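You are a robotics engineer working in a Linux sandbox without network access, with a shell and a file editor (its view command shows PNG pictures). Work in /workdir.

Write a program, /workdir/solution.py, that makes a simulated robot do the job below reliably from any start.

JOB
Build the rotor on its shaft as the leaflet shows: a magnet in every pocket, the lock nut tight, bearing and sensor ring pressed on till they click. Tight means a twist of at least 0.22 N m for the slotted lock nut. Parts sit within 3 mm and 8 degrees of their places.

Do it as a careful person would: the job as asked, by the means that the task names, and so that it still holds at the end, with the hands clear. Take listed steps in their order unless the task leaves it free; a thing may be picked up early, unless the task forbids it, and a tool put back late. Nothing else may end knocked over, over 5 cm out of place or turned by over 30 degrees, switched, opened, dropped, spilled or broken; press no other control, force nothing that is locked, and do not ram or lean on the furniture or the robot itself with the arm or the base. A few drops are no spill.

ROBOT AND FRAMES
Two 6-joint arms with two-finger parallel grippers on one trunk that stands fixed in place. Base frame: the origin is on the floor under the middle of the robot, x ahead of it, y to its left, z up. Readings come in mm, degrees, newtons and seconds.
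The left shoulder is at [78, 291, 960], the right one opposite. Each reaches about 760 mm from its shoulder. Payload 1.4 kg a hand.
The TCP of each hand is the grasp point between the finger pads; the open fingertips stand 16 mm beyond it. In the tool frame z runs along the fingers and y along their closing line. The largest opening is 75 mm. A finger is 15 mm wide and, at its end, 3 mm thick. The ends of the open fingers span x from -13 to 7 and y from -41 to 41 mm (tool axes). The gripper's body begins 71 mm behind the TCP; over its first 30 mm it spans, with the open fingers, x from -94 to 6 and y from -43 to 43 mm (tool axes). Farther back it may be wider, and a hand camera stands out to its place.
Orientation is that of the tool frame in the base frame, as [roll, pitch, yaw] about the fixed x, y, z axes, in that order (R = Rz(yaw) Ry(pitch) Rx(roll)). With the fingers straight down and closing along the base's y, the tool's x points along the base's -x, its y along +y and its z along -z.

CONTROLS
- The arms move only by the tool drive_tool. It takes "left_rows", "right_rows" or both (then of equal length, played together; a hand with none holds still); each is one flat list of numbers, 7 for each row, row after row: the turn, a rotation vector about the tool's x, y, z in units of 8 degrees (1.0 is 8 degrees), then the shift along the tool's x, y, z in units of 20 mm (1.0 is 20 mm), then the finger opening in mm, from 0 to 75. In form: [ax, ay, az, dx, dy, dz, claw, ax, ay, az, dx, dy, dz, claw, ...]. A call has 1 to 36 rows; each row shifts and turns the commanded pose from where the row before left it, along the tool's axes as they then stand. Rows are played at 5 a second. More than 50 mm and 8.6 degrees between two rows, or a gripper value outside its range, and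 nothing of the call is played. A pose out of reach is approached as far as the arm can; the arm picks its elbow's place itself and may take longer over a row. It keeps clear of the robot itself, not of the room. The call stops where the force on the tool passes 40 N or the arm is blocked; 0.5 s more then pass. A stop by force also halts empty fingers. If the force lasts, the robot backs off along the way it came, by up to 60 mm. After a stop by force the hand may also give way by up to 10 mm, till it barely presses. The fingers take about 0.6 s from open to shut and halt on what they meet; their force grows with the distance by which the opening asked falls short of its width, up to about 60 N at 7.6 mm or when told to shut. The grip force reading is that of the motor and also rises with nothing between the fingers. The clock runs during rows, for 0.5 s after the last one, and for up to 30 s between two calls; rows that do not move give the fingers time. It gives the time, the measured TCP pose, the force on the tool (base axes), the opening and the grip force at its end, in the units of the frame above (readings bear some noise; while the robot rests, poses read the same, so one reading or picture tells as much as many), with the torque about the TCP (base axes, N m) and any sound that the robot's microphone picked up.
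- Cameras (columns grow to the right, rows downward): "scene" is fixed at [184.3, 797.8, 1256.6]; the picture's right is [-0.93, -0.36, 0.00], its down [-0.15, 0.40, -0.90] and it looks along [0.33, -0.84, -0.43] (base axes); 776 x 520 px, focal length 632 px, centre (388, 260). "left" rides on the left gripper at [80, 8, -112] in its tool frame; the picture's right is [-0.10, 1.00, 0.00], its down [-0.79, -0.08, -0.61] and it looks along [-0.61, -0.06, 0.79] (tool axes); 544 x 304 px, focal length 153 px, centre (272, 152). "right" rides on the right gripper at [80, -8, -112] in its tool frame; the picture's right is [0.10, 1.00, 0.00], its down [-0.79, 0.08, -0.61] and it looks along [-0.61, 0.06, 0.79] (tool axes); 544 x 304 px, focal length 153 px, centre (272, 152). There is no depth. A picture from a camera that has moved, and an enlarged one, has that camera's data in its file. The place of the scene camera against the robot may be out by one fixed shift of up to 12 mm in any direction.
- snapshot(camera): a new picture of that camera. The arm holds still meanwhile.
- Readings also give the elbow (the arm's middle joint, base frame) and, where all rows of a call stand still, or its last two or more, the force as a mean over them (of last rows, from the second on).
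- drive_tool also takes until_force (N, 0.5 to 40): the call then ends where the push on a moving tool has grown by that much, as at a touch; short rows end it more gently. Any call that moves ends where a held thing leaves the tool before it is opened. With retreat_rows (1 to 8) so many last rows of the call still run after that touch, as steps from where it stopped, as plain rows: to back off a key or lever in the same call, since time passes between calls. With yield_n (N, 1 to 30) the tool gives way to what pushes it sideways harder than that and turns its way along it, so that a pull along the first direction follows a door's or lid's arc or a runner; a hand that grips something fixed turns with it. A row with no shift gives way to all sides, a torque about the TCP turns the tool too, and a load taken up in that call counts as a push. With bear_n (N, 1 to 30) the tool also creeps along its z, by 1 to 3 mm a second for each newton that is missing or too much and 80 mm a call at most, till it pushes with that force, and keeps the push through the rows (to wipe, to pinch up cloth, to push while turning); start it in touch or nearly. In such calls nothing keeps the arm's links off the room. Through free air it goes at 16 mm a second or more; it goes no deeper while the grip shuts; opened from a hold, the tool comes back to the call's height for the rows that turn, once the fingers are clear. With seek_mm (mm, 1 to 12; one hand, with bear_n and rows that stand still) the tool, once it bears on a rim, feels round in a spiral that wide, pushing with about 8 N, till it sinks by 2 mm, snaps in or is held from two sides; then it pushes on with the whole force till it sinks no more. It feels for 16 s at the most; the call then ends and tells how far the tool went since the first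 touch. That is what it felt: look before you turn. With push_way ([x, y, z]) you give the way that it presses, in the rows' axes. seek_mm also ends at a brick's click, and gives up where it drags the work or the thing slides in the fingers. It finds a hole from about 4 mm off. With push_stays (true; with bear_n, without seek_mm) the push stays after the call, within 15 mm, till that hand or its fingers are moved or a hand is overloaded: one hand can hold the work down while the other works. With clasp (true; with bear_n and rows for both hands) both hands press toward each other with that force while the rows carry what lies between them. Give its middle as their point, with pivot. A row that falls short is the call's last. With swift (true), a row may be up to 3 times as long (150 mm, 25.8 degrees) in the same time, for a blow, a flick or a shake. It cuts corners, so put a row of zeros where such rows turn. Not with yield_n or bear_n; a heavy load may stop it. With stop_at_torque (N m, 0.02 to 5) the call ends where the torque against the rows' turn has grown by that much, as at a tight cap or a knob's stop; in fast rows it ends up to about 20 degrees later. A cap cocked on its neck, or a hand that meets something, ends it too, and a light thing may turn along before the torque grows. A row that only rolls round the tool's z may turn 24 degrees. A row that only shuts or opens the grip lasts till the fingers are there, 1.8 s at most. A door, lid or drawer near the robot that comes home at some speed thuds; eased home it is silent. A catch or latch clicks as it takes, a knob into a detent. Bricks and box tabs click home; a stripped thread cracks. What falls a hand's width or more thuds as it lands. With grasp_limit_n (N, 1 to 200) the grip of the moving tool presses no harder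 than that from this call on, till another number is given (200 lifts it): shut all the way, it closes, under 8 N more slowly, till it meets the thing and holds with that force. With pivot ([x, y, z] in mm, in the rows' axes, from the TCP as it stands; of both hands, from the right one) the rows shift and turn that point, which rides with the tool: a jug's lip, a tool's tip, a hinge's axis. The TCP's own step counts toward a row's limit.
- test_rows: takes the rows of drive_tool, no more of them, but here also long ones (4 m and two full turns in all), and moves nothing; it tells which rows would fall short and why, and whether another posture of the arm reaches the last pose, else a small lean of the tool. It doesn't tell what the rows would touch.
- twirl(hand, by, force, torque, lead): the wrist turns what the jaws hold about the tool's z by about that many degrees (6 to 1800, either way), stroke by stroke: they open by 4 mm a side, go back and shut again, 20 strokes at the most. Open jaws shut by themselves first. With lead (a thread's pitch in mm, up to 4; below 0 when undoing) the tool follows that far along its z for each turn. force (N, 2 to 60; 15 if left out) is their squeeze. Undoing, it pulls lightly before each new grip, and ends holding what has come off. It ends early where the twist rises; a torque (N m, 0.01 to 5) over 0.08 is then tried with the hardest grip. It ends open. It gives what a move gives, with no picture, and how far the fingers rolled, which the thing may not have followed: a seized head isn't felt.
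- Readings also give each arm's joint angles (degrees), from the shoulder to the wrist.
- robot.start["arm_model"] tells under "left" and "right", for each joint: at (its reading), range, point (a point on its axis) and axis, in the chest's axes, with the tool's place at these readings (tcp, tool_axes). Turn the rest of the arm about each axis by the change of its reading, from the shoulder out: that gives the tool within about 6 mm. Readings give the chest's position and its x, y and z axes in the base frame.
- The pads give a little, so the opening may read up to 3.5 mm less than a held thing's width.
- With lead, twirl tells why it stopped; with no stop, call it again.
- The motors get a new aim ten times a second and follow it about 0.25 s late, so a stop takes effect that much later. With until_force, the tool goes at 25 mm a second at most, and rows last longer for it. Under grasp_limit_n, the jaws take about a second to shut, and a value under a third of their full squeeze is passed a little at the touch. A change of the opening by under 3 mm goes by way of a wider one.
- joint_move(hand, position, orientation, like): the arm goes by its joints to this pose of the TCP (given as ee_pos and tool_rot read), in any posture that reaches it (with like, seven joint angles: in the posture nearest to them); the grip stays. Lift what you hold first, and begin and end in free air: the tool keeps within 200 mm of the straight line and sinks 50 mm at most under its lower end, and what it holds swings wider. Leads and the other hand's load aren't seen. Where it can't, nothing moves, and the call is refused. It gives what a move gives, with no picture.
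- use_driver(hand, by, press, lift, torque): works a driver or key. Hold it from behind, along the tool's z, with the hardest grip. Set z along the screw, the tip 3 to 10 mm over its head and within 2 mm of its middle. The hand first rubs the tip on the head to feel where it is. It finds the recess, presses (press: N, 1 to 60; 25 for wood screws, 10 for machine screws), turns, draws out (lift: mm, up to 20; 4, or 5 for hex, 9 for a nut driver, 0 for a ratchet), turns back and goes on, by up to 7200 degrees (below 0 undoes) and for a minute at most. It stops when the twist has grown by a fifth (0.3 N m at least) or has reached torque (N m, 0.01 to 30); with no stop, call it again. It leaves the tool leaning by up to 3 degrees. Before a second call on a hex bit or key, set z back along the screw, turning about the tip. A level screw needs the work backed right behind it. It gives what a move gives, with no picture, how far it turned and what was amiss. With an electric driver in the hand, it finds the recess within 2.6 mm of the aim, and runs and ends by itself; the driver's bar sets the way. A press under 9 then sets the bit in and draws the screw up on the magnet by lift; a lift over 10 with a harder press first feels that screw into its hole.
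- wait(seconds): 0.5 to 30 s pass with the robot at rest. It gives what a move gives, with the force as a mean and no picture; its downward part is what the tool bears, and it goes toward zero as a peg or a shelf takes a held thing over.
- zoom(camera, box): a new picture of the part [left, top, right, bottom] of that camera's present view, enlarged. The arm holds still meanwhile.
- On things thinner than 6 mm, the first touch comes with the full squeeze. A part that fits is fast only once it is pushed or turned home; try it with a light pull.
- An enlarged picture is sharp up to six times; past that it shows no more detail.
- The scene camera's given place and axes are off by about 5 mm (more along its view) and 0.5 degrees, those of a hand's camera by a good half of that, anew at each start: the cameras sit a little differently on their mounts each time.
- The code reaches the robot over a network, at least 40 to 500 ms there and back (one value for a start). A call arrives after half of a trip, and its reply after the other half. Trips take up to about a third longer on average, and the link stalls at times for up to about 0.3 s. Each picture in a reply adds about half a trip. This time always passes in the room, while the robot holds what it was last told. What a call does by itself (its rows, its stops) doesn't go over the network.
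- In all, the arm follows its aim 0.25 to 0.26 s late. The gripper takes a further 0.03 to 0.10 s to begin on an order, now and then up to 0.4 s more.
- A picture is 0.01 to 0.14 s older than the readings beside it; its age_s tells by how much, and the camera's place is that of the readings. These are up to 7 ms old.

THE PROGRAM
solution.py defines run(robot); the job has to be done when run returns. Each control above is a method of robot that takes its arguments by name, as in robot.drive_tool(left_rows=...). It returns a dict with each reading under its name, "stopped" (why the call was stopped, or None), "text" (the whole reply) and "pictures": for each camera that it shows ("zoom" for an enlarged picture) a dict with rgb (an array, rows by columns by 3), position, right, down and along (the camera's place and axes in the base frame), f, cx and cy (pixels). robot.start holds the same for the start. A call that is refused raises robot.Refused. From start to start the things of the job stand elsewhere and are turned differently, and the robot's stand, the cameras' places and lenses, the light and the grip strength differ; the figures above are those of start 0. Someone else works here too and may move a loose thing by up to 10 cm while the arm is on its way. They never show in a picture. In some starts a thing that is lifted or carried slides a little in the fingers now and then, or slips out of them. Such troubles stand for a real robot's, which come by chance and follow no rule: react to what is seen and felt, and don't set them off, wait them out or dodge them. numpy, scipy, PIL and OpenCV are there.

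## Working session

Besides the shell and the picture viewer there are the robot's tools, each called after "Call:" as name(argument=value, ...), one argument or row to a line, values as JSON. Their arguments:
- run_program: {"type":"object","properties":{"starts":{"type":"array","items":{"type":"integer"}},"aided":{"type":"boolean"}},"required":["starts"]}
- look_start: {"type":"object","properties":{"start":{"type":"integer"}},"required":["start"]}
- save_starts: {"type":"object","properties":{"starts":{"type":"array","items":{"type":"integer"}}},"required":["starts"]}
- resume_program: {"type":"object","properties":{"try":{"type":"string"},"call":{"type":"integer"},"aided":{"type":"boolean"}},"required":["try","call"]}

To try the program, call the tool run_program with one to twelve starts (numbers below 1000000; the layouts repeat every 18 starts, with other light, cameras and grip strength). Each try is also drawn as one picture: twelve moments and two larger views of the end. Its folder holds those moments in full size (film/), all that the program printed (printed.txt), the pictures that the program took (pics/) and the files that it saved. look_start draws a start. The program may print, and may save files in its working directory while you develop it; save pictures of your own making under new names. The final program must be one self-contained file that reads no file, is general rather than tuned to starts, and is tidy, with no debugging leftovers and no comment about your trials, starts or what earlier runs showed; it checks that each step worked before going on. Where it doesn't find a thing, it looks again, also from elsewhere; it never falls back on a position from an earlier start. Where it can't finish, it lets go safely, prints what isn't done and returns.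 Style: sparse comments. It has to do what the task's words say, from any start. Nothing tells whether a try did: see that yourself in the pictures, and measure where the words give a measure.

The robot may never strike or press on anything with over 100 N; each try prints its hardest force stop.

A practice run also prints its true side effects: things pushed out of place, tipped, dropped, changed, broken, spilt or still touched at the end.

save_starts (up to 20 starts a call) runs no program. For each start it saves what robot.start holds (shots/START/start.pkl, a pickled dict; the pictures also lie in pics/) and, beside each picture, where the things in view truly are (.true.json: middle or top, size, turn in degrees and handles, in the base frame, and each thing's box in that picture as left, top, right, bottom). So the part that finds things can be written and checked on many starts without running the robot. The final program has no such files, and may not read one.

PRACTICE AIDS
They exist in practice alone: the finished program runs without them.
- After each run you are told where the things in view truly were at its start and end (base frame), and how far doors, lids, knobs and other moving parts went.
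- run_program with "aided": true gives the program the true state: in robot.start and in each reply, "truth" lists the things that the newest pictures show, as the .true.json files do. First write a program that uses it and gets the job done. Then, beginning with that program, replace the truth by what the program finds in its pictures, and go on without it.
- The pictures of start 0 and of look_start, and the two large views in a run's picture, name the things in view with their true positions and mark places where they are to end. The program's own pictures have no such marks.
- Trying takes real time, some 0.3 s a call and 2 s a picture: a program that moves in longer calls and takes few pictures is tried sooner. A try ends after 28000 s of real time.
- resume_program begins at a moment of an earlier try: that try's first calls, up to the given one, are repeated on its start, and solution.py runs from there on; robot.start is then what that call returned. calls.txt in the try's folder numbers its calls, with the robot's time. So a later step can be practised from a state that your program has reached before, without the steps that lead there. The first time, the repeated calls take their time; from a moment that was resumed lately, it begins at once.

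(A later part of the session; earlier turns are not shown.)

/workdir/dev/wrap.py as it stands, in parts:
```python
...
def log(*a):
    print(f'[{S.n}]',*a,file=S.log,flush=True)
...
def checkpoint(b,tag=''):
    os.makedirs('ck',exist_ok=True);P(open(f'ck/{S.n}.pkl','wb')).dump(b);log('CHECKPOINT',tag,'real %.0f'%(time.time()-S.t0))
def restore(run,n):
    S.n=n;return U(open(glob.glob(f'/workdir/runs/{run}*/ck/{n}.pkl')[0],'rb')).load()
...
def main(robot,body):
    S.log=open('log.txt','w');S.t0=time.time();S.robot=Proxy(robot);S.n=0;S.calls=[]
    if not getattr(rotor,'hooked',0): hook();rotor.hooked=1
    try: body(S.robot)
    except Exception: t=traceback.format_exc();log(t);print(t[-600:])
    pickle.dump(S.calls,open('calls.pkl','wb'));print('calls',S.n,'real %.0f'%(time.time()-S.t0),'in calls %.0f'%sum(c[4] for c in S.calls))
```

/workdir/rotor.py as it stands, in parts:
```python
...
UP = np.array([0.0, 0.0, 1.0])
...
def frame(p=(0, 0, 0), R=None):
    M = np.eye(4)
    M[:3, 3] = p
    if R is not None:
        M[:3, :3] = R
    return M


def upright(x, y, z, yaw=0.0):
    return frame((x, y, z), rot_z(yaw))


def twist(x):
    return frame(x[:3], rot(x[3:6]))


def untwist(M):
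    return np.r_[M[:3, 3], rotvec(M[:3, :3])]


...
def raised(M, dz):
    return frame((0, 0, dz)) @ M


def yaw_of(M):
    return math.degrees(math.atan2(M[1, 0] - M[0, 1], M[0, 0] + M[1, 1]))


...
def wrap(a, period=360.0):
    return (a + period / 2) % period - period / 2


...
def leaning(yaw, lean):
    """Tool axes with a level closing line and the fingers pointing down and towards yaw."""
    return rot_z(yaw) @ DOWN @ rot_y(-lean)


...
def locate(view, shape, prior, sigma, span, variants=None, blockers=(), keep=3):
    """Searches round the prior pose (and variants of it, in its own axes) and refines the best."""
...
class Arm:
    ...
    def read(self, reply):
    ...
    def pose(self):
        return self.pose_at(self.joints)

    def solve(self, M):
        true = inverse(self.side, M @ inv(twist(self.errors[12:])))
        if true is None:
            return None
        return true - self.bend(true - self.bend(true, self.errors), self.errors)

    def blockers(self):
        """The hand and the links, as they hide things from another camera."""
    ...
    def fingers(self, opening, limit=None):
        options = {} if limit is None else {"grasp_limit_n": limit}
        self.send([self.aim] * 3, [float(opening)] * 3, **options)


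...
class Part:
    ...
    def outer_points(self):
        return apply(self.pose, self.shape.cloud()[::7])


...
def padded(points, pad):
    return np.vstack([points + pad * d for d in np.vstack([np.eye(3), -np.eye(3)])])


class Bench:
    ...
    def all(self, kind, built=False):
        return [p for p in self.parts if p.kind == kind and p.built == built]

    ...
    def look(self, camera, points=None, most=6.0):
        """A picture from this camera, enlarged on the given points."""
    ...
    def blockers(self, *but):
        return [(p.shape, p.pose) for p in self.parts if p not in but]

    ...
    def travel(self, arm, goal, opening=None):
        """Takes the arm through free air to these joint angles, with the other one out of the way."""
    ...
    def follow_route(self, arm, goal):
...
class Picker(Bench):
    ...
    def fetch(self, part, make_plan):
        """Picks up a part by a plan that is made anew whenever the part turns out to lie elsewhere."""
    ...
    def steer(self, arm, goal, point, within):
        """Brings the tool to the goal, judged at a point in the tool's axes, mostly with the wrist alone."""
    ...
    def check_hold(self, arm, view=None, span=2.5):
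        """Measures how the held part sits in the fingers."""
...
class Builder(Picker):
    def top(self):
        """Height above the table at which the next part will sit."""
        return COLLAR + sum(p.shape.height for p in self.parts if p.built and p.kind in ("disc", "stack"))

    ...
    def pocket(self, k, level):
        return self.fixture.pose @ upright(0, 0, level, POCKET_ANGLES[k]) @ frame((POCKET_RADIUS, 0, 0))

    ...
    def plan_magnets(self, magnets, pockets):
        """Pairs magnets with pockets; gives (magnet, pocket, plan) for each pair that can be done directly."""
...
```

```bash
cd /workdir && cat src/g_pick.py src/h_build.py; cat solution.py; cat dev/wrap.py dev/ed.py dev/build.sh dev/last.sh dev/sh.py
```

```text
# ---------------------------------------------------------------- picking up

# width across the fingers, opening to approach with, height of the fingertips' corner, squeeze, weight
HOLD = {"disc": (58.0, 75, 1.8, 40, 1.5), "stack": (58.0, 75, 14.0, 60, 3.6), "nut": (30.0, 44, 3.2, 30, 0.4),
        "bearing": (32.0, 46, 2.5, 60, 0.4), "ring": (34.0, 48, 2.5, 60, 0.1), "magnet": (16.6, 27, 14.5, 20, 0.1)}
LEANS = range(5, 56, 5)
HOVER = 50.0


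def hand_on(kind, pose, heading, lean):
    """The tool's pose for holding a part that stands upright at this pose."""
    R = leaning(heading, lean)
    corner = pose[:3, 3] + UP * HOLD[kind][2] - rot_z(heading)[:, 0] * (2.0 if kind != "magnet" else 1.2)
    return frame(corner - R @ [FINGER_EDGE, 0, FINGER_TIP], R)


class Plan:
    def __init__(self, cost, arm, lean, heading, goal=None, goal_heading=None):
        self.cost, self.arm, self.lean, self.heading = cost, arm, lean, heading
        self.goal, self.goal_heading = goal, goal_heading


class Picker(Bench):

    def strain(self, arm, M, heading, rise):
        """How awkward this tool pose is, up to rise mm above it; infinite if out of reach."""
        spare = min(margin(arm.solve(raised(M, dz))) for dz in (0, rise))
        if spare < 3:
            return math.inf
        return (wrap(heading - bearing_from(arm.side, M[:3, 3])) / 55) ** 2 + max(0.0, 10 - spare) ** 2 / 15

    def crowding(self, M, width, cloud, rises=(0, 15, 35), least=1.0):
        room = min(self.clearance(raised(M, dz), width, cloud) for dz in rises)
        return math.inf if room < least else max(0.0, least + 7 - room) ** 2 / 12

    def grasps(self, kind, pose, headings=None, rise=HOVER):
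        """Reachable ways to hold the part at this pose, by arm and lean."""
        ways = {}
        for arm in self.arms.values():
            out = bearing_from(arm.side, pose[:3, 3])
            for heading in range(-180, 180, 10) if headings is None else headings:
                if abs(wrap(heading - out)) > 112:
                    continue
                for lean in LEANS:
                    cost = self.strain(arm, hand_on(kind, pose, heading, lean), heading, rise)
                    if cost < math.inf:
                        ways.setdefault((arm, lean), []).append((cost, heading))
        return ways

    @staticmethod
    def cheapest(plans, extra):
        """The best plan once a slow further cost is added; None if all are ruled out."""
        best = None
        for plan in sorted(plans, key=lambda p: p.cost):
            if best and plan.cost >= best.cost:
                break
            plan.cost += extra(plan)
            if plan.cost < (best.cost if best else math.inf):
                best = plan
        return best

    def pick_crowding(self, part):
        cloud, known = self.obstacles(part), {}

        def extra(plan):
            key = plan.heading, plan.lean
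            if key not in known:
                known[key] = self.crowding(hand_on(part.kind, part.pose, *key), HOLD[part.kind][1], cloud)
            return known[key]
        return extra

    def sight(self, arm, part, span=14.0):
        """Measures a part on the table from this hand, and its neighbours with it."""
        view = self.look(arm.side, padded(part.outer_points(), span + 4), 5)
        variants = None
        if part.shape.symmetry == 360:
            variants = turns(360, 6 if span > 8 else 60)
        elif part.shape.symmetry:
            variants = turns(part.shape.symmetry, 6) if span > 8 else None
        fit = locate(view, part.shape, part.pose, [span, span, 1.5, 0.5, 0.5, 4], span, variants, self.blockers(part), 6)
        if fit.score < LEAST_SCORE.get(part.kind, 0.62) - 0.07 or fit.count < 40:
            return False
        part.pose = levelled(fit.pose, fit.pose[2, 3])
        return True

    def find_again(self, part, arm):
        """Searches for a part that is not where it was, first from where the hand is."""
        self.parts.remove(part)
        for camera in itertools.chain([arm.side], self.viewpoints()):
            self.search(camera, [part.kind])
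            if part.kind not in self.missing():
                part.pose = self.parts.pop().pose
                break
        else:
            raise Trouble(f"a {part.kind} was not found again")
        self.parts.append(part)

    def fetch(self, part, make_plan):
        """Picks up a part by a plan that is made anew whenever the part turns out to lie elsewhere."""
        for _ in range(6):
            plan = make_plan(part)
            arm, planned = plan.arm, part.pose
            self.travel(arm, arm.solve(raised(hand_on(part.kind, planned, plan.heading, plan.lean), HOVER)),
                        HOLD[part.kind][1])
            if not self.sight(arm, part):
                self.find_again(part, arm)
                continue
            turn = wrap(yaw_of(part.pose) - yaw_of(planned)) if part.shape.symmetry == 360 else 0
            if abs(turn) < 6 and norm(part.spot - planned[:2, 3]) < 10:
                if self.grab(arm, part, plan.heading + turn, plan.lean):
                    return plan
        raise Trouble(f"a {part.kind} could not be picked up")

    def steer(self, arm, goal, point, within):
        """Brings the tool to the goal, judged at a point in the tool's axes, mostly with the wrist alone."""
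        for _ in range(4):
            miss = apply(goal, point) - apply(arm.pose, point)
            turn = rotvec(goal[:3, :3] @ arm.pose[:3, :3].T)
            if norm(miss[:2]) < within and abs(miss[2]) < max(within, 0.8) and norm(turn) < 2:
                return
            if norm(miss[:2]) > 4 or abs(miss[2]) > 4 or norm(turn) > 2:
                arm.move(goal, 8)
            else:
                arm.trim(point, miss, turn[2])

    def grab(self, arm, part, heading, lean):
        """From above the part, closes the fingers on it and lifts it; tells whether it is held."""
        width, opening, height, squeeze, weight = HOLD[part.kind]
        tip = [FINGER_EDGE, 0, FINGER_TIP]
        arm.move(raised(hand_on(part.kind, part.pose, heading, lean), part.shape.height - height + 5))
        if not self.sight(arm, part, 6):
            return False
        goal = hand_on(part.kind, part.pose, heading, lean)
        arm.move(raised(goal, 1.5), 8)
        self.steer(arm, goal, tip, 1.2)
        arm.fingers(0, squeeze)
        if not width - 5 < arm.width < width + 1.5:
            arm.fingers(opening)
            return False
        arm.held, arm.grip, arm.weight = part, inv(arm.pose) @ part.pose, weight
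        arm.grip[1, 3] = 0
        arm.move(raised(goal, 35))
        return self.check_hold(arm, span=6)

    def check_hold(self, arm, view=None, span=2.5):
        """Measures how the held part sits in the fingers."""
        part = arm.held
        part.pose = arm.pose @ arm.grip
        view = view or self.look(arm.side, padded(part.outer_points(), 10), 5)
        sigma = [span, span, span, 1.5, 1.5, 0.1 if part.kind == "disc" else 1.5]
        fit = locate(view, part.shape, part.pose, sigma, span, None, self.blockers(part))
        if fit.score < 0.5:
            return False
        part.pose, arm.grip = fit.pose, inv(arm.pose) @ fit.pose
        return True


# ---------------------------------------------------------------- building

COLLAR = 50.5
SHOULDERS = [(SHAFT_TOP, 3.5), (142.0, 2.4), (131.0, 1.2), (116.0, 0.55)]  # height, and play of a bore over it


class Builder(Picker):

    def top(self):
        """Height above the table at which the next part will sit."""
        return COLLAR + sum(p.shape.height for p in self.parts if p.built and p.kind in ("disc", "stack"))

    def plan_slide(self, part):
        """A grip that takes a keyed part from the table onto the shaft."""
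        seat = self.fixture.pose @ frame((0, 0, self.top()))
        turn = yaw_of(seat) - yaw_of(part.pose)
        plans = []
        for (arm, lean), ways in self.grasps(part.kind, part.pose).items():
            for cost, heading in ways:
                M = hand_on(part.kind, seat, heading + turn, lean)
                cost += 2 * self.strain(arm, M, heading + turn, SHAFT_TOP + 16 - self.top())
                cost += ((lean - 25) / 14) ** 2 + (self.drop(part.kind, lean) / 12) ** 2
                if cost < math.inf:
                    plans.append(Plan(cost, arm, lean, heading, seat, heading + turn))
        return self.cheapest(plans, self.pick_crowding(part))

    def drop(self, kind, lean):
        """How far above its seat a part must be let go for the hand to clear the shaft's end."""
        room = 72 / math.cos(math.radians(lean)) + HOLD[kind][2] - 3
        return max(0.0, SHAFT_TOP - self.top() - room)

    def see_shaft(self, arm):
        """The fixture's pose as this hand sees it now, with the held part measured in the same picture."""
        arm.held.pose = arm.pose @ arm.grip
        base = apply(self.fixture.pose, circle(48, 14, step=20)[:, :3])
        view = self.look(arm.side, padded(np.vstack([base, arm.held.outer_points()]), 5))
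        if not self.check_hold(arm, view, 6):
            raise Trouble("lost sight of held")
        fit = locate(view, FIXTURE, self.fixture.pose, [3, 3, 2, 0.4, 0.4, 0.5], 6, None, self.blockers(self.fixture))
        return fit.pose

    def slide_on(self, arm, lean):
        part = arm.held
        self.travel(arm, arm.solve(self.fixture.pose @ frame((0, 0, SHAFT_TOP + 16)) @ inv(arm.grip)))
        twists = iter([0, -4, 4, -8, 8, -12, 12])
        for _ in range(30):
            F = self.see_shaft(arm)
            at = inv(F) @ part.pose
            height, off = at[2, 3], norm(at[:2, 3])
            note("at", untwist(at))
            if height < 109:
                break
            stops = [z for z, play in SHOULDERS if z < height + 1 and off + 0.05 * (height - z) > play]
            if stops:
                self.steer(arm, F @ frame((0, 0, stops[0] + 2.5)) @ inv(arm.grip), arm.grip[:3, 3], 0.3)
            else:
                arm.move(F @ upright(0, 0, 103, next(twists)) @ inv(arm.grip), 4)
        arm.move(F @ upright(0, 0, self.top() + self.drop(part.kind, lean), yaw_of(at)) @ inv(arm.grip), 8)
        self.let_go(arm, 75)
        part.pose, part.built = self.fixture.pose @ frame((0, 0, self.top())), True
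        arm.move(raised(arm.pose, 25))
        view = self.look(arm.side, padded(part.outer_points(), 10))
        locate(view, part.shape, part.pose, [2, 2, 2, 0.4, 0.4, 2], 6, None, self.blockers(part))

    def let_go(self, arm, opening):
        arm.held.pose = arm.pose @ arm.grip
        arm.held, arm.weight = None, 0.0
        arm.fingers(opening)

    def pocket(self, k, level):
        return self.fixture.pose @ upright(0, 0, level, POCKET_ANGLES[k]) @ frame((POCKET_RADIUS, 0, 0))

    def magnet_ways(self, pose, cloud, width, rise, least):
        """The cheapest heading, for each arm and lean, with the fingers across the width of a magnet at this pose."""
        best = {}
        for key, ways in self.grasps("magnet", pose, [yaw_of(pose), yaw_of(pose) + 180], rise).items():
            for cost, heading in ways:
                cost += self.crowding(hand_on("magnet", pose, heading, key[1]), width, cloud, (0, 12), least)
                if cost < best.get(key, (math.inf,))[0]:
                    best[key] = cost, heading
        return best

    def plan_magnets(self, magnets, pockets):
        """Pairs magnets with pockets; gives (magnet, pocket, plan) for each pair that can be done directly."""
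        picks = [self.magnet_ways(m.pose, self.obstacles(m), HOLD["magnet"][1], HOVER, 1) for m in magnets]
        shaft = apply(self.fixture.pose, FIXTURE.cloud())
        puts = [self.magnet_ways(self.pocket(k, level - 9), shaft, 16.6, 25, -0.6) for k, level in pockets]
        plans = {}
        for (i, pick), (j, put) in itertools.product(enumerate(picks), enumerate(puts)):
            options = [Plan(pick[key][0] + 2 * put[key][0] + ((key[1] - 22) / 14) ** 2, *key, pick[key][1],
                            goal_heading=put[key][1]) for key in pick if key in put]
            if options:
                plans[i, j] = min(options, key=lambda p: p.cost)
        costs = [[plans[i, j].cost if (i, j) in plans else 1e3 for j in range(len(puts))] for i in range(len(picks))]
        return [(magnets[i], pockets[j], plans.get((i, j))) for i, j in zip(*linear_sum_assignment(costs))]


import sys;sys.path.insert(0,'/workdir/dev')
from wrap import *
from rotor import *
def body(robot):
    b=restore('012',113);arm=b.arms['left'];part=arm.held
    b.let_go(arm,75);part.pose,part.built=b.fixture.pose@frame((0,0,b.top())),True
    arm.move(raised(arm.pose,25))
    plans=[(b.plan_slide(p),p) for p in b.all('stack')];log([(x[0].cost,x[0].arm.side,x[0].lean,x[0].heading,x[0].goal_heading) for x in plans if x[0]])
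    plan,part=min([x for x in plans if x[0]],key=lambda x:x[0].cost)
    plan=b.fetch(part,b.plan_slide);arm=plan.arm;log(plan.lean,arm.width,untwist(arm.grip))
    checkpoint(b)
    b.slide_on(arm,plan.lean)
    checkpoint(b)
    t=time.time()
    P=b.plan_magnets(b.all('magnet'),[(k,b.top()+z) for z in(0,26) for k in range(6)]);log(time.time()-t)
    for m,p,plan in P: log(m.spot,p,plan and (round(plan.cost,1),plan.arm.side,plan.lean,round(plan.heading),round(plan.goal_heading)))
def run(robot): main(robot,body)
"""dev harness: logs calls, draws fits, keeps checkpoints"""
import sys,os,time,pickle,json,traceback,io,glob
sys.path.insert(0,'/workdir');sys.path.insert(0,'/workdir/dev')
import numpy as np,cv2
import rotor
np.set_printoptions(precision=2,suppress=True,linewidth=220)
class S: n=0;log=None;calls=[];t0=0;bench=None;robot=None;truth=None;k=0
def log(*a):
    print(f'[{S.n}]',*a,file=S.log,flush=True)
class Proxy:
    def __init__(s,r): s._r=r;s.start=r.start;s.Refused=r.Refused
    def __getattr__(s,name):
        if name.startswith('_'): raise AttributeError(name)
        f=getattr(s._r,name)
        def call(**k):
            t=time.time();S.n+=1
            try:r=f(**k)
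            except Exception as e: log('REFUSED',name,e);raise
            e={a:b for a,b in r.items() if a!='pictures'}
            if r.get('pictures'): e['pictures']={c:{a:b for a,b in p.items() if a!='rgb'} for c,p in r['pictures'].items()}
            if r.get('truth'): S.truth=r['truth']
            S.calls.append((S.n,name,k,e,time.time()-t))
            if r.get('stopped') or 'reach' in r.get('text','') or 'ound' in r.get('text',''): log('TEXT',name,r.get('stopped'),'|',' / '.join(l for l in r['text'].split('\n') if not l.startswith(('left_','right_','chest','time_s')))[:400])
            return r
        return call
class P(pickle.Pickler):
    def persistent_id(s,o):
        if isinstance(o,Proxy):return 'robot'
        if isinstance(o,rotor.Shape): return 'fixture' if o is rotor.FIXTURE else [k for k,v in rotor.SHAPES.items() if v is o][0]
class U(pickle.Unpickler):
    def persistent_load(s,i): return S.robot if i=='robot' else rotor.FIXTURE if i=='fixture' else rotor.SHAPES[i]
def checkpoint(b,tag=''):
    os.makedirs('ck',exist_ok=True);P(open(f'ck/{S.n}.pkl','wb')).dump(b);log('CHECKPOINT',tag,'real %.0f'%(time.time()-S.t0))
def restore(run,n):
    S.n=n;return U(open(glob.glob(f'/workdir/runs/{run}*/ck/{n}.pkl')[0],'rb')).load()
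def draw(view,items,k=2):
    im=cv2.resize(np.clip(view.rgb,0,255).astype('uint8'),None,fx=k,fy=k,interpolation=cv2.INTER_CUBIC)
    for shape,M,bl,col in items:
        for a in view.trace(shape,M,bl)[0]: cv2.circle(im,(int(a[0]*k),int(a[1]*k)),1,col,-1)
    return im
def name_of(shape): return 'fixture' if shape is rotor.FIXTURE else ([k for k,v in rotor.SHAPES.items() if v is shape]+[type(shape).__name__])[0]
def hook():
    loc=rotor.locate
    def locate(view,shape,prior,sigma,span,variants=None,blockers=(),keep=3):
        f=loc(view,shape,prior,sigma,span,variants,blockers,keep)
        log('  fit',name_of(shape),'%.2f'%f.score,f.count,rotor.untwist(np.linalg.inv(prior)@f.pose))
        view.__dict__.setdefault('drawn',{})[name_of(shape),tuple((f.pose[:3,3]/15).round())]=(shape,f.pose,blockers,(255,0,0) if f.score>.5 else (255,255,0))
        os.makedirs('fit',exist_ok=True);cv2.imwrite(f'fit/{view.__dict__.setdefault("num",S.n)}.jpg',draw(view,view.drawn.values())[...,::-1],[1,85])
        S.k+=1;P(open(f'fit/{view.num}_{S.k}.pkl','wb')).dump((dict(f=view.f,cx=view.centre[0],cy=view.centre[1]),view.camera,view.blockers,shape,prior,sigma,span,variants,blockers,keep,f))
        return f
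    rotor.locate=locate;rotor.note=log
    fol=rotor.Arm.follow
    def follow(s,path,*a,**k):
        q0=s.joints;r=fol(s,path,*a,**k);g=np.atleast_2d(path)[-1]
        log('  mv',s.side[0],'dq',(g-q0).round(1),'err',s.joints-g,'mm',s.pose[:3,3]-s.pose_at(g)[:3,3]);return r
    rotor.Arm.follow=follow
def main(robot,body):
    S.log=open('log.txt','w');S.t0=time.time();S.robot=Proxy(robot);S.n=0;S.calls=[]
    if not getattr(rotor,'hooked',0): hook();rotor.hooked=1
    try: body(S.robot)
    except Exception: t=traceback.format_exc();log(t);print(t[-600:])
    pickle.dump(S.calls,open('calls.pkl','wb'));print('calls',S.n,'real %.0f'%(time.time()-S.t0),'in calls %.0f'%sum(c[4] for c in S.calls))
def sub(f,a,b,c=1):
    f='/workdir/'+f;s=open(f).read();assert a in s,(f,a);open(f,'w').write(s.replace(a,b,c))
def cut(f,a,b,new):
    f='/workdir/'+f;s=open(f).read();i=s.index(a);j=s.index(b,i) if b else len(s);open(f,'w').write(s[:i]+new+s[j:])
cat /workdir/src/*.py > /workdir/rotor.py
d=$(ls -d /workdir/runs/* | tail -1); echo $d; cat $d/log.txt | cut -c1-${1:-150}
import sys,glob,cv2,numpy as np,os
sys.path.insert(0,'/workdir/dev')
import base,pics
# usage: sh.py run cols scale n1 n2 ...  (fit overlay if there, else raw picture; prefix r for raw)
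run,cols,scale=sys.argv[1],int(sys.argv[2]),float(sys.argv[3]);ims=[]
if os.path.exists('/workdir/v/a.png'):os.remove('/workdir/v/a.png')
d=glob.glob(f'/workdir/runs/{run}*')[0]
for n in sys.argv[4:]:
    f=f'{d}/fit/{n}.jpg'
    if os.path.exists(f): im=cv2.imread(f)[...,::-1]
    else: im=pics.raw(run,int(n.lstrip("r")))
    im=cv2.resize(im,(int(1088*scale),int(1088*scale*im.shape[0]/im.shape[1])),interpolation=cv2.INTER_AREA if im.shape[1]>1088*scale else cv2.INTER_CUBIC)
    cv2.putText(im,n,(4,16),0,.55,(255,255,0),2);ims.append(im)
base.sheet(ims,cols,'a')
```

```bash
cd /workdir && sh dev/last.sh 170 | tail -42; ls runs/014_start0 runs/014_start0/fit | head -60
```

```text
[137]   mv r dq [ 0.1  0.8  0.6 -1.1 -0.2 -0. ] err [-0.02 -0.72  0.09 -0.17 -0.1  -0.02] mm [0.96 0.31 6.75]
[138]   mv r dq [ 0.   0.7 -0.1  0.2  0.1  0. ] err [ 0.   -0.49 -0.19  0.19  0.27 -0.02] mm [-0.28  0.88  5.51]
[139]   mv r dq [-0.   0.5  0.2 -0.2 -0.3  0. ] err [ 0.03  0.22 -0.09  0.19  0.27 -0.02] mm [-1.19  0.41 -1.91]
[140]   mv r dq [ 0.  -0.2  0.  -0.1 -0.4  0. ] err [ 0.   -0.14  0.32 -0.1  -0.06 -0.04] mm [-0.42 -0.62 -0.4 ]
[141]   fit stack 0.88 275 [ 0.1   0.04 -0.02  0.06 -0.06 -0.11]
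[141]   fit fixture 0.89 152 [-1.1   0.05  2.1   0.06  0.1  -0.34]
[141] at [  0.83   0.57 133.28   0.06  -0.32  -0.38]
[142]   mv r dq [-0.   0.1  3.2 -3.5  0.5  0.2] err [ 0.01  0.12 -1.43  1.14 -0.04  0.01] mm [1.09 1.01 5.6 ]
[143]   mv r dq [-0.  -0.1  1.4 -1.1  0.  -0. ] err [-0.07 -0.1  -0.19  0.31  0.02  0.07] mm [ 0.27 -0.72  1.53]
[144]   mv r dq [ 0.   0.2  0.  -0.1  0.2 -0.1] err [ 0.    0.   -0.03  0.14 -0.07  0.12] mm [-0.1  -0.52 -0.11]
[145]   mv r dq [ 0.   0.   0.  -0.1  0.1 -0.1] err [ 0.    0.    0.04  0.1  -0.07  0.12] mm [-0.2  -0.61 -0.46]
[146]   fit stack 0.88 253 [ 0.05 -0.18  0.07 -0.11 -0.    0.18]
[146]   fit fixture 0.86 186 [-1.03 -0.13  0.24  0.18  0.26 -0.63]
[146] at [  0.35   0.02 120.05  -0.44  -0.28   0.53]
[147]   mv r dq [ 0.   0.2  0.  -0.1 -0.1 -0.6] err [ 0.   -0.09 -0.08 -0.28 -0.    0.15] mm [1.16 0.97 1.89]
[148]   mv r dq [ 0.   0.1  0.   0.4  0.  -0.1] err [-0.01 -0.17  0.28 -0.21 -0.    0.15] mm [ 0.04 -0.31  0.31]
[149]   mv r dq [ 0.   0.   0.  -0.   0.  -0.2] err [-0.05  0.01  0.07  0.02  0.05 -0.07] mm [-0.09 -0.45 -0.55]
[150]   mv r dq [ 0.   0.   0.  -0.1  0.1  0. ] err [-0.08  0.08 -0.11  0.1   0.15 -0.13] mm [ 0.18 -0.19 -0.27]
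[151]   fit stack 0.87 252 [-0.12  0.13 -0.05  0.02  0.02 -0.02]
[151]   fit fixture 0.85 192 [-1.36  0.86  0.13  0.64  0.49 -0.5 ]
[151] at [ -0.09   0.16 118.31  -1.31  -0.05  -0.26]
[152]   mv r dq [ 0.3 -0.5  4.9 -5.4 -0.8  0.5] err [-0.13  0.32 -0.8   0.47  0.27 -0.23] mm [1.23 0.76 1.03]
[153]   fit stack 0.88 238 [ 0.1  -0.1   0.03  0.01  0.01 -0.09]
[153]   fit fixture 0.90 197 [-1.67  0.19  2.38 -0.15  0.27 -0.46]
[153] at [ -0.08   0.27 101.79   0.57   0.5   -0.29]
[154]   mv r dq [ 0.   3.4  3.6 -6.2  0.  -0. ] err [ 0.15 -0.76  0.23  0.07 -0.26  0.04] mm [-0.34  0.63  5.87]
[156]   mv r dq [ 0.  -1.6 -2.9  4.5 -0.  -0. ] err [ 0.    0.78 -0.33  0.36 -0.15 -0.04] mm [-0.5  -1.06 -6.24]
[157]   fit stack 0.85 222 [-2.08  0.17  2.45 -0.19 -0.05 -0.48]
[157] CHECKPOINT  real 84
[157] 0.7697842121124268
[157] [280.57 195.88] (0, 110.5) (np.float64(1.0), 'left', 15, -18, -59)
[157] [295.21 241.59] (1, 110.5) (np.float64(0.7), 'left', 15, -18, 1)
[157] [309.86 287.3 ] (3, 110.5) (np.float64(2.3), 'left', 30, -18, 301)
[157] [326.28 181.23] (0, 84.5) (np.float64(3.4), 'left', 5, -18, -59)
[157] [340.93 226.94] (4, 110.5) (np.float64(1.7), 'left', 35, -18, 1)
[157] [355.57 272.65] (3, 84.5) (np.float64(2.9), 'left', 40, -18, 301)
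[157] [ 420.21 -119.24] (2, 110.5) (np.float64(4.0), 'right', 35, 8, 61)
[157] [413.78 -71.68] (5, 110.5) (np.float64(1.7), 'right', 35, 8, 61)
[157] [407.34 -24.11] (1, 84.5) (np.float64(4.8), 'left', 5, 8, 1)
[157] [ 467.78 -112.81] (5, 84.5) (np.float64(2.9), 'right', 40, 8, 61)
[157] [461.34 -65.24] (2, 84.5) (np.float64(7.6), 'right', 35, 8, 61)
[157] [454.91 -17.68] (4, 84.5) (np.float64(3.3), 'left', 40, 8, 1)
runs/014_start0:
calls.pkl
calls.txt
ck
film
film.png
fit
log.txt
pics
printed.txt
solution.py

runs/014_start0/fit:
118.jpg
118_1.pkl
120.jpg
120_2.pkl
122.jpg
122_3.pkl
124.jpg
124_4.pkl
130.jpg
130_5.pkl
132.jpg
132_6.pkl
132_7.pkl
136.jpg
136_8.pkl
136_9.pkl
141.jpg
141_10.pkl
141_11.pkl
146.jpg
146_12.pkl
146_13.pkl
151.jpg
151_14.pkl
151_15.pkl
153.jpg
153_16.pkl
153_17.pkl
157.jpg
157_18.pkl
```

View /workdir/start0/pics/000_scene.png

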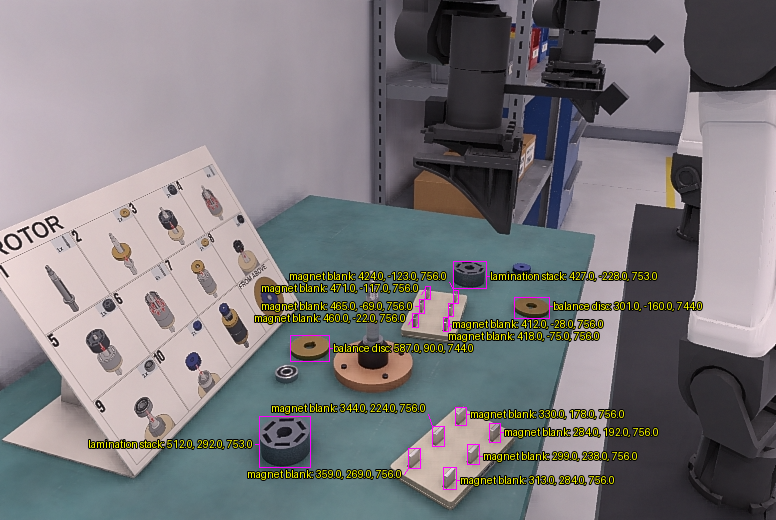

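```bash
cd /workdir && cat > solution.py <<'EOF'
import sys;sys.path.insert(0,'/workdir/dev')
from wrap import *
from rotor import *
def body(robot):
    b=restore('014',157);arm=b.arms['right']
    P=b.plan_magnets(b.all('magnet'),[(k,b.top()+z) for z in(0,26) for k in range(6)])
    m,p,plan=[x for x in P if x[1]==(4,b.top())][0]
    b.fetch(m,lambda part:plan);arm=plan.arm;log(plan.lean,arm.width,untwist(arm.grip))
    checkpoint(b)
    stack=b.all('stack',True)[-1]
    for h in (10,2.5,2.5):
        goal=raised(b.pocket(*p),h)
        if (inv(goal)@(arm.pose@arm.grip))[0,0]<0 and h==10: pass
        if abs(wrap(yaw_of(goal)-yaw_of(m.pose)-(plan.goal_heading-plan.heading)))>90 and h==10: arm.grip=arm.grip@upright(0,0,0,180)
        if h==10: b.travel(arm,arm.solve(goal@inv(arm.grip)))
        else: b.steer(arm,S_@inv(stack.pose)@goal@inv(arm.grip),arm.grip[:3,3],.3)
        m.pose=arm.pose@arm.grip
        v=b.look(arm.side,padded(np.vstack([m.outer_points(),stack.outer_points()]),3))
        b.check_hold(arm,v)
        S_=locate(v,stack.shape,stack.pose,[3,3,2,.5,.5,2],6,None,b.blockers(stack)).pose
        log('at',untwist(inv(S_@inv(stack.pose)@b.pocket(*p))@m.pose),untwist(arm.grip))
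    checkpoint(b)
def run(robot): main(robot,body)
EOF
```

```text
(no output)
```

Call:
resume_program(
  try="014_start0",
  call=157,
)

```text
start 0: the program ran to its end; ended at 273 s after 22 calls; force stops 0; side effects: ro magnet is still touched; picture: runs/015_start0/film.png
truly, at the start (base frame, mm): balance disc middle [587.0, 90.0, 744.0], turned -92.0 degrees; lamination stack middle [512.0, 292.0, 753.0], turned 83.0 degrees; magnet blank middle [313.0, 284.0, 756.0], turned -18.0 degrees; magnet blank middle [299.0, 238.0, 756.0], turned -18.0 degrees; magnet blank middle [284.0, 192.0, 756.0], turned -18.0 degrees; magnet blank middle [359.0, 269.0, 756.0], turned -18.0 degrees; magnet blank middle [344.0, 224.0, 756.0], turned -18.0 degrees; magnet blank middle [330.0, 178.0, 756.0], turned -18.0 degrees; lamination stack middle [427.0, -228.0, 753.0], turned -92.0 degrees; magnet blank middle [412.0, -28.0, 756.0], turned 7.0 degrees; magnet blank middle [418.0, -75.0, 756.0], turned 7.0 degrees; magnet blank middle [424.0, -123.0, 756.0], turned 7.0 degrees; magnet blank middle [460.0, -22.0, 756.0], turned 7.0 degrees; magnet blank middle [465.0, -69.0, 756.0], turned 7.0 degrees; magnet blank middle [471.0, -117.0, 756.0], turned 7.0 degrees; balance disc middle [301.0, -160.0, 744.0], turned 87.0 degrees
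truly, at the end (base frame, mm): balance disc middle [480.0, 100.0, 795.0], turned -86.0 degrees; lamination stack middle [512.0, 292.0, 753.0], turned 83.0 degrees; magnet blank middle [313.0, 284.0, 756.0], turned -18.0 degrees; magnet blank middle [299.0, 238.0, 756.0], turned -18.0 degrees; magnet blank middle [284.0, 192.0, 756.0], turned -18.0 degrees; magnet blank middle [359.0, 269.0, 756.0], turned -18.0 degrees; magnet blank middle [344.0, 224.0, 756.0], turned -18.0 degrees; magnet blank middle [330.0, 178.0, 756.0], turned -18.0 degrees; lamination stack middle [480.0, 100.0, 812.0], turned -88.0 degrees; magnet blank middle [411.0, -27.0, 756.0], turned 8.0 degrees; magnet blank middle [417.0, -75.0, 756.0], turned 8.0 degrees; magnet blank middle [424.0, -122.0, 756.0], turned 8.0 degrees; magnet blank middle [451.0, 100.0, 842.0], turned 0.0 degrees; magnet blank middle [465.0, -68.0, 756.0], turned 8.0 degrees; magnet blank middle [471.0, -116.0, 756.0], turned 8.0 degrees; balance disc middle [301.0, -160.0, 744.0], turned 87.0 degrees
calls 179 real 48 in calls 46
```

```bash
cd /workdir && sh dev/last.sh 170
```

```text
/workdir/runs/015_start0
[158]   mv r dq [-79.1 -62.1  35.   47.8   2.8   5. ] err [ 0.08 -0.41 -0.21  0.16 -0.13 -0.09] mm [-0.53  0.38  2.45]
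[159]   mv l dq [-81.2  54.9 -12.6 -52.4  29.6  37.9] err [ 0.03  0.01 -0.1  -0.21 -0.16  0.03] mm [ 0.83 -1.18  0.57]
[160]   fit magnet 0.78 103 [-0.91 -1.98  2.22  0.07  0.61 -0.33]
[161]   mv l dq [-0.3  3.8  1.8 -5.1  0.3  0.2] err [ 0.13 -0.61  1.15 -0.22 -0.2  -0.16] mm [-2.62  3.73 -0.49]
[162]   fit magnet 0.78 100 [-0.28 -0.76 -0.32  0.04 -1.06 -1.18]
[163]   mv l dq [-0.2  2.3 -0.8 -1.8  0.2  0.3] err [ 0.03 -0.07 -0.02  0.72  0.16  0.09] mm [-1.22  2.28 -0.12]
[164]   mv l dq [ 0.   0.3  0.  -0.8 -0.3 -0.1] err [-0.02 -0.1   0.    0.21 -0.13  0.09] mm [-0.68 -0.12  0.45]
[166]   mv l dq [ 0.  -4.  -1.4  5.3  0.2 -0.3] err [ 0.02  0.66  0.36 -0.42 -0.02 -0.05] mm [-1.44  1.74 -6.81]
[167]   fit magnet 0.88 91 [ 4.29 -0.17 -1.03 -0.37 15.08  1.56]
[167] 40 16.2 [  12.45   -0.29   32.36    0.06 -125.13    0.07]
[167] CHECKPOINT  real 23
[168]   mv l dq [  9.4 -28.3  42.5 -36.8  -1.5 -22.7] err [ 0.3   0.39 -0.12  2.7   0.15 -0.27] mm [-5.61  7.65 -8.32]
[169]   fit magnet 0.76 90 [-0.02 -0.46 -0.06  0.35 -0.6  -0.02]
[169] at [ 7.83 -9.79 -1.28 -1.55 -2.38 -0.12] [  12.5     0.16   32.41 -159.08    0.15   83.64]
[170]   mv l dq [-0.7  1.  -0.2 -3.5  0.7  0.4] err [ 0.3  -0.12 -0.03  1.89  0.89 -0.42] mm [-2.63  7.98 -2.75]
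[171]   mv l dq [-0.3  0.1  0.  -1.9 -0.9  0.4] err [-0.18  0.46  0.05  0.82  0.25  0.88] mm [-3.27  1.02 -5.16]
[172]   mv l dq [ 0.2 -0.5 -0.  -0.8 -0.2 -0.9] err [-0.1   0.01  0.23  0.21 -0.25 -0.19] mm [-2.2   0.1  -2.03]
[173]   mv l dq [ 0.   0.   0.  -0.7  0.5  0.1] err [ 0.07 -0.05 -0.07  0.68 -0.46 -0.1 ] mm [-1.45  0.27 -1.33]
[174]   fit magnet 0.76 93 [-2.44  0.63 -1.07 -0.38 -1.07  0.42]
[174] at [ 1.18  0.98 -2.19 -0.96 -1.37 -1.06] [ 11.99  -0.48  35.02 158.31  -0.46 -85.12]
[175]   mv l dq [-0.1 -0.7  0.9 -1.5  1.   0.8] err [ 0.14 -0.35  0.63 -0.23 -0.22 -0.34] mm [-1.76  2.15 -0.74]
[176]   mv l dq [ 0.   0.   0.  -0.7 -0.1  0.4] err [ 0.    0.04 -0.01 -0.2  -0.46  0.08] mm [ 0.09 -1.66 -0.08]
[177]   mv l dq [ 0.   0.1  0.   0.1  0.5 -0. ] err [-0.24  0.38 -0.03  0.    0.19  0.55] mm [-1.04 -1.19 -2.34]
[178]   mv l dq [ 0.  -0.2  0.  -0.1  0.3 -0.8] err [ 0.    0.09  0.02 -0.37 -0.2  -0.05] mm [ 0.52 -1.02  0.03]
[179]   fit magnet 0.76 97 [11.88 -0.86 -0.14 -0.28  0.65 -0.4 ]
[179] at [ 9.46 -0.73  3.55 -0.05  1.14 -0.04] [ 18.66   0.31  25.18 158.73   0.31 -84.19]
[179] CHECKPOINT  real 48
```

```bash
cd /workdir && python3 dev/sh.py 015 2 0.8 160 162 167 169 174 179
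```

```text
(no output)
```

View /workdir/v/a.png

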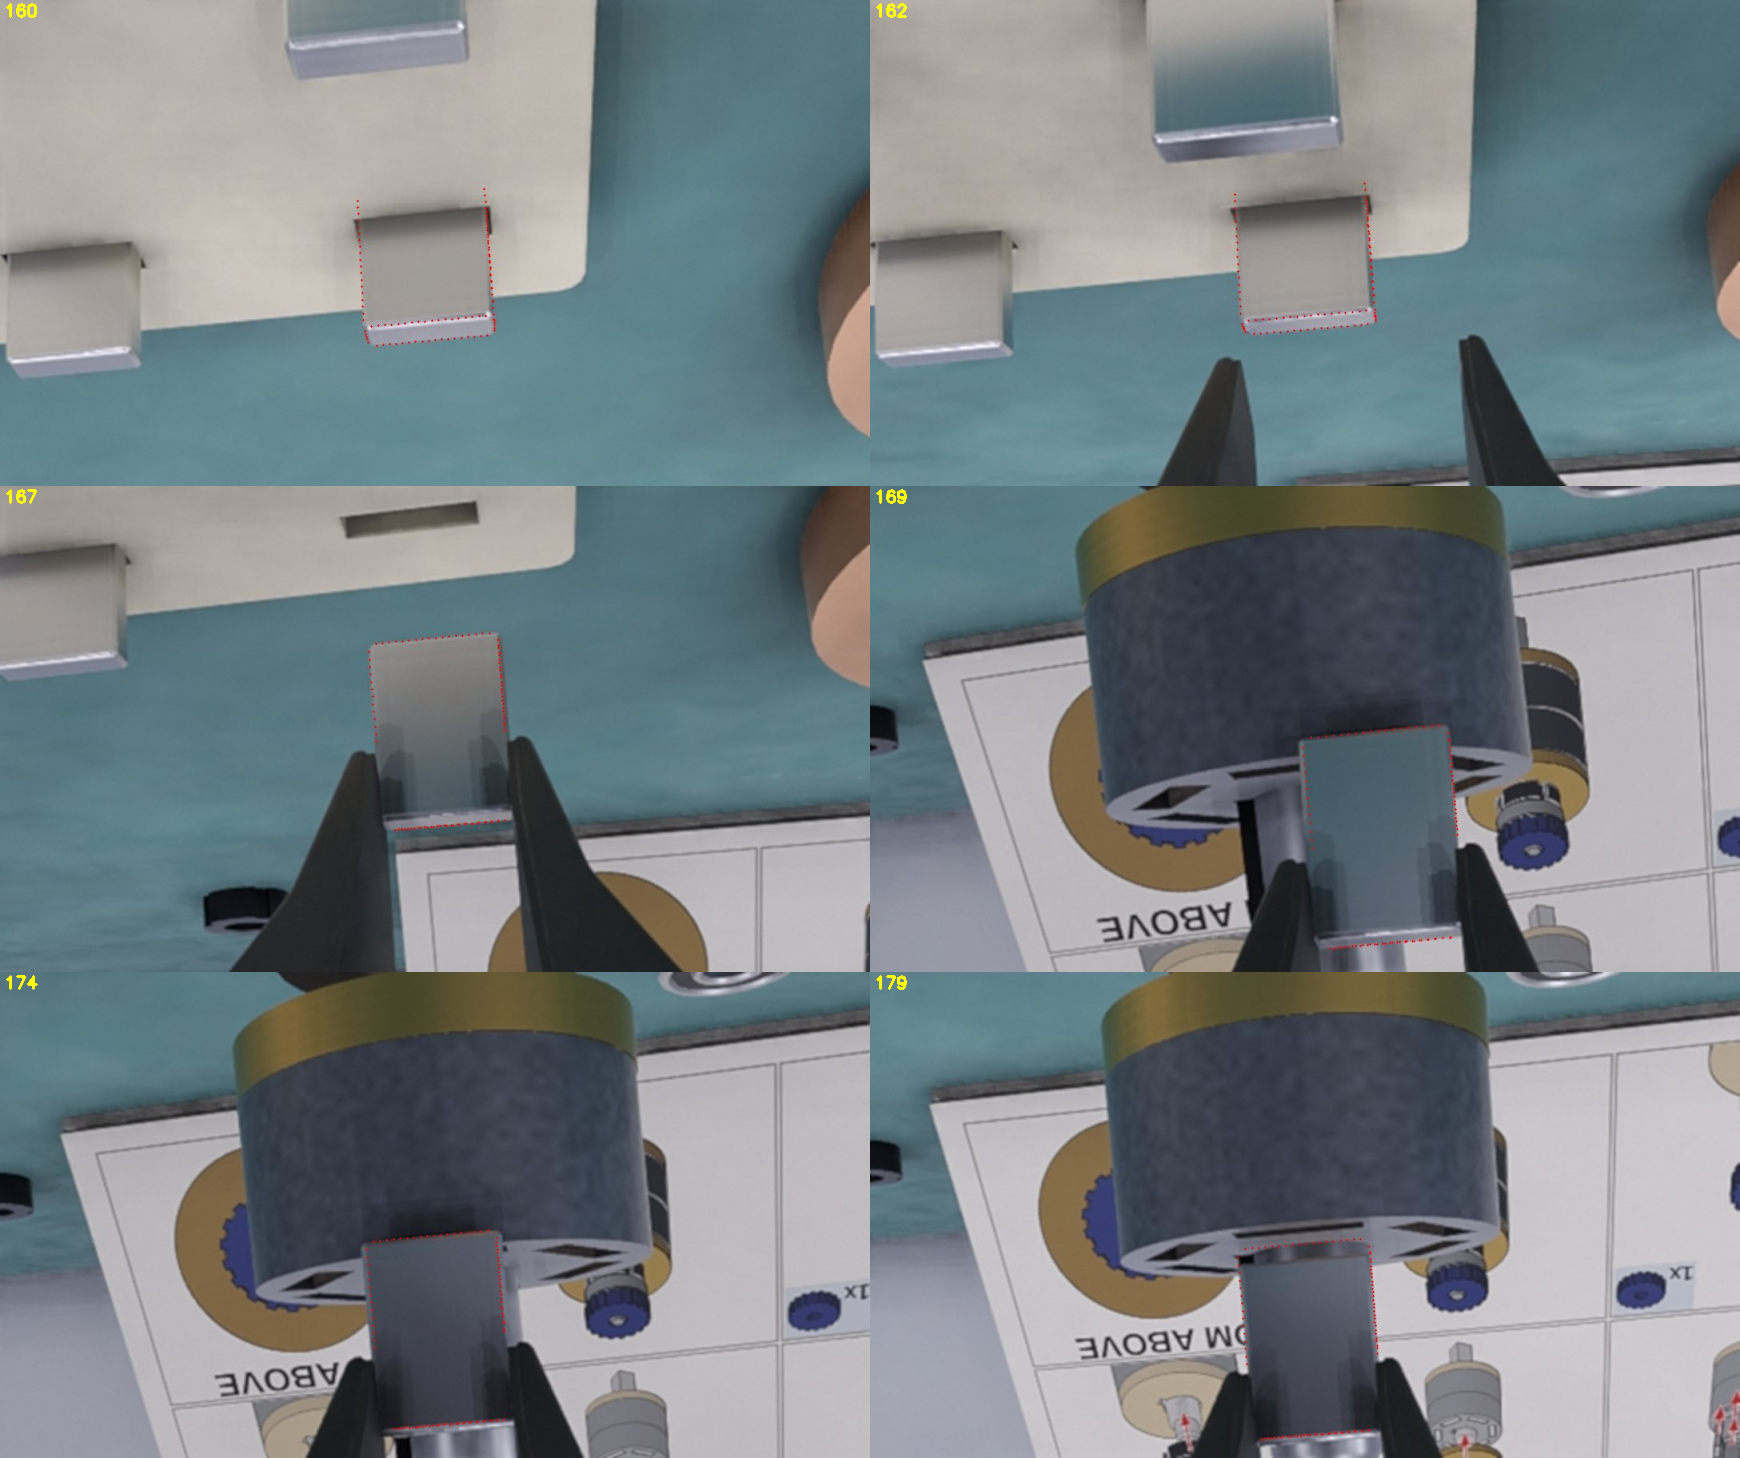

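```bash
cd /workdir && cat > solution.py <<'EOF'
import sys;sys.path.insert(0,'/workdir/dev')
from wrap import *
from rotor import *
import rotor as R
def body(robot):
    b=restore('015',167);arm=b.arms['left'];m=arm.held;o=b.arms['right']
    arm.grip=arm.grip@inv(twist([4.29,-0.17,-1.03,-0.37,15.08,1.56]))@upright(0,0,0,180)
    p=(4,b.top());stack=b.all('stack',True)[-1]
    arm.fingers(0,60)
    b.travel(arm,arm.solve(raised(b.pocket(*p),14)@inv(arm.grip)))
    c=b.fixture.spot
    b.follow_route(o,o.solve(frame((c[0]-20,c[1]-150,880),leaning(75,30))))
    def see():
        m.pose=arm.pose@arm.grip
        pts=padded(np.vstack([m.outer_points(),stack.outer_points()]),3)
        for cam,pad in(('right',12),('scene',10),('left',0)):
            v=b.look(cam,padded(pts,pad))
            S_=R.locate(v,stack.shape,stack.pose,[5,5,5,.5,.5,2],10,None,b.blockers(stack)).pose
            f=R.locate(v,m.shape,m.pose,[2,2,2,.3,.3,.3],3,None,b.blockers(m,stack))
            log(cam,'at',untwist(inv(S_@inv(stack.pose)@b.pocket(*p))@m.pose),untwist(inv(S_@inv(stack.pose)@b.pocket(*p))@f.pose))
        return S_@inv(stack.pose)@b.pocket(*p)
    G=see()
    b.steer(arm,raised(G,5)@inv(arm.grip),arm.grip[:3,3],.5)
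    G=see()
    b.steer(arm,raised(G,2)@inv(arm.grip),arm.grip[:3,3],.3)
    G=see()
    checkpoint(b)
    way=(arm.pose[:3,:3].T@-UP).tolist()
    r=arm.read(robot.drive_tool(left_rows=[0,0,0,0,0,0,0]*3,bear_n=6,seek_mm=3,push_way=way));log(r['text'])
    see()
def run(robot): main(robot,body)
EOF
```

```text
(no output)
```

Call:
resume_program(
  try="015_start0",
  call=167,
)

```text
start 0: the program ran to its end; ended at 298 s after 22 calls; force stops 0; side effects: ro magnet is still touched; picture: runs/016_start0/film.png
truly, at the start (base frame, mm): balance disc middle [587.0, 90.0, 744.0], turned -92.0 degrees; lamination stack middle [512.0, 292.0, 753.0], turned 83.0 degrees; magnet blank middle [313.0, 284.0, 756.0], turned -18.0 degrees; magnet blank middle [299.0, 238.0, 756.0], turned -18.0 degrees; magnet blank middle [284.0, 192.0, 756.0], turned -18.0 degrees; magnet blank middle [359.0, 269.0, 756.0], turned -18.0 degrees; magnet blank middle [344.0, 224.0, 756.0], turned -18.0 degrees; magnet blank middle [330.0, 178.0, 756.0], turned -18.0 degrees; lamination stack middle [427.0, -228.0, 753.0], turned -92.0 degrees; magnet blank middle [412.0, -28.0, 756.0], turned 7.0 degrees; magnet blank middle [418.0, -75.0, 756.0], turned 7.0 degrees; magnet blank middle [424.0, -123.0, 756.0], turned 7.0 degrees; magnet blank middle [460.0, -22.0, 756.0], turned 7.0 degrees; magnet blank middle [465.0, -69.0, 756.0], turned 7.0 degrees; magnet blank middle [471.0, -117.0, 756.0], turned 7.0 degrees; balance disc middle [301.0, -160.0, 744.0], turned 87.0 degrees
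truly, at the end (base frame, mm): balance disc middle [480.0, 100.0, 795.0], turned -87.0 degrees; lamination stack middle [512.0, 292.0, 753.0], turned 83.0 degrees; magnet blank middle [313.0, 284.0, 756.0], turned -18.0 degrees; magnet blank middle [299.0, 238.0, 756.0], turned -18.0 degrees; magnet blank middle [284.0, 192.0, 756.0], turned -18.0 degrees; magnet blank middle [359.0, 269.0, 756.0], turned -18.0 degrees; magnet blank middle [344.0, 224.0, 756.0], turned -18.0 degrees; magnet blank middle [330.0, 178.0, 756.0], turned -18.0 degrees; lamination stack middle [481.0, 100.0, 812.0], turned -91.0 degrees; magnet blank middle [411.0, -27.0, 756.0], turned 8.0 degrees; magnet blank middle [417.0, -75.0, 756.0], turned 8.0 degrees; magnet blank middle [424.0, -122.0, 756.0], turned 8.0 degrees; magnet blank middle [469.0, 98.0, 837.0], turned 0.0 degrees; magnet blank middle [465.0, -68.0, 756.0], turned 8.0 degrees; magnet blank middle [471.0, -116.0, 756.0], turned 8.0 degrees; balance disc middle [301.0, -160.0, 744.0], turned 87.0 degrees
calls 189 real 68 in calls 65
```

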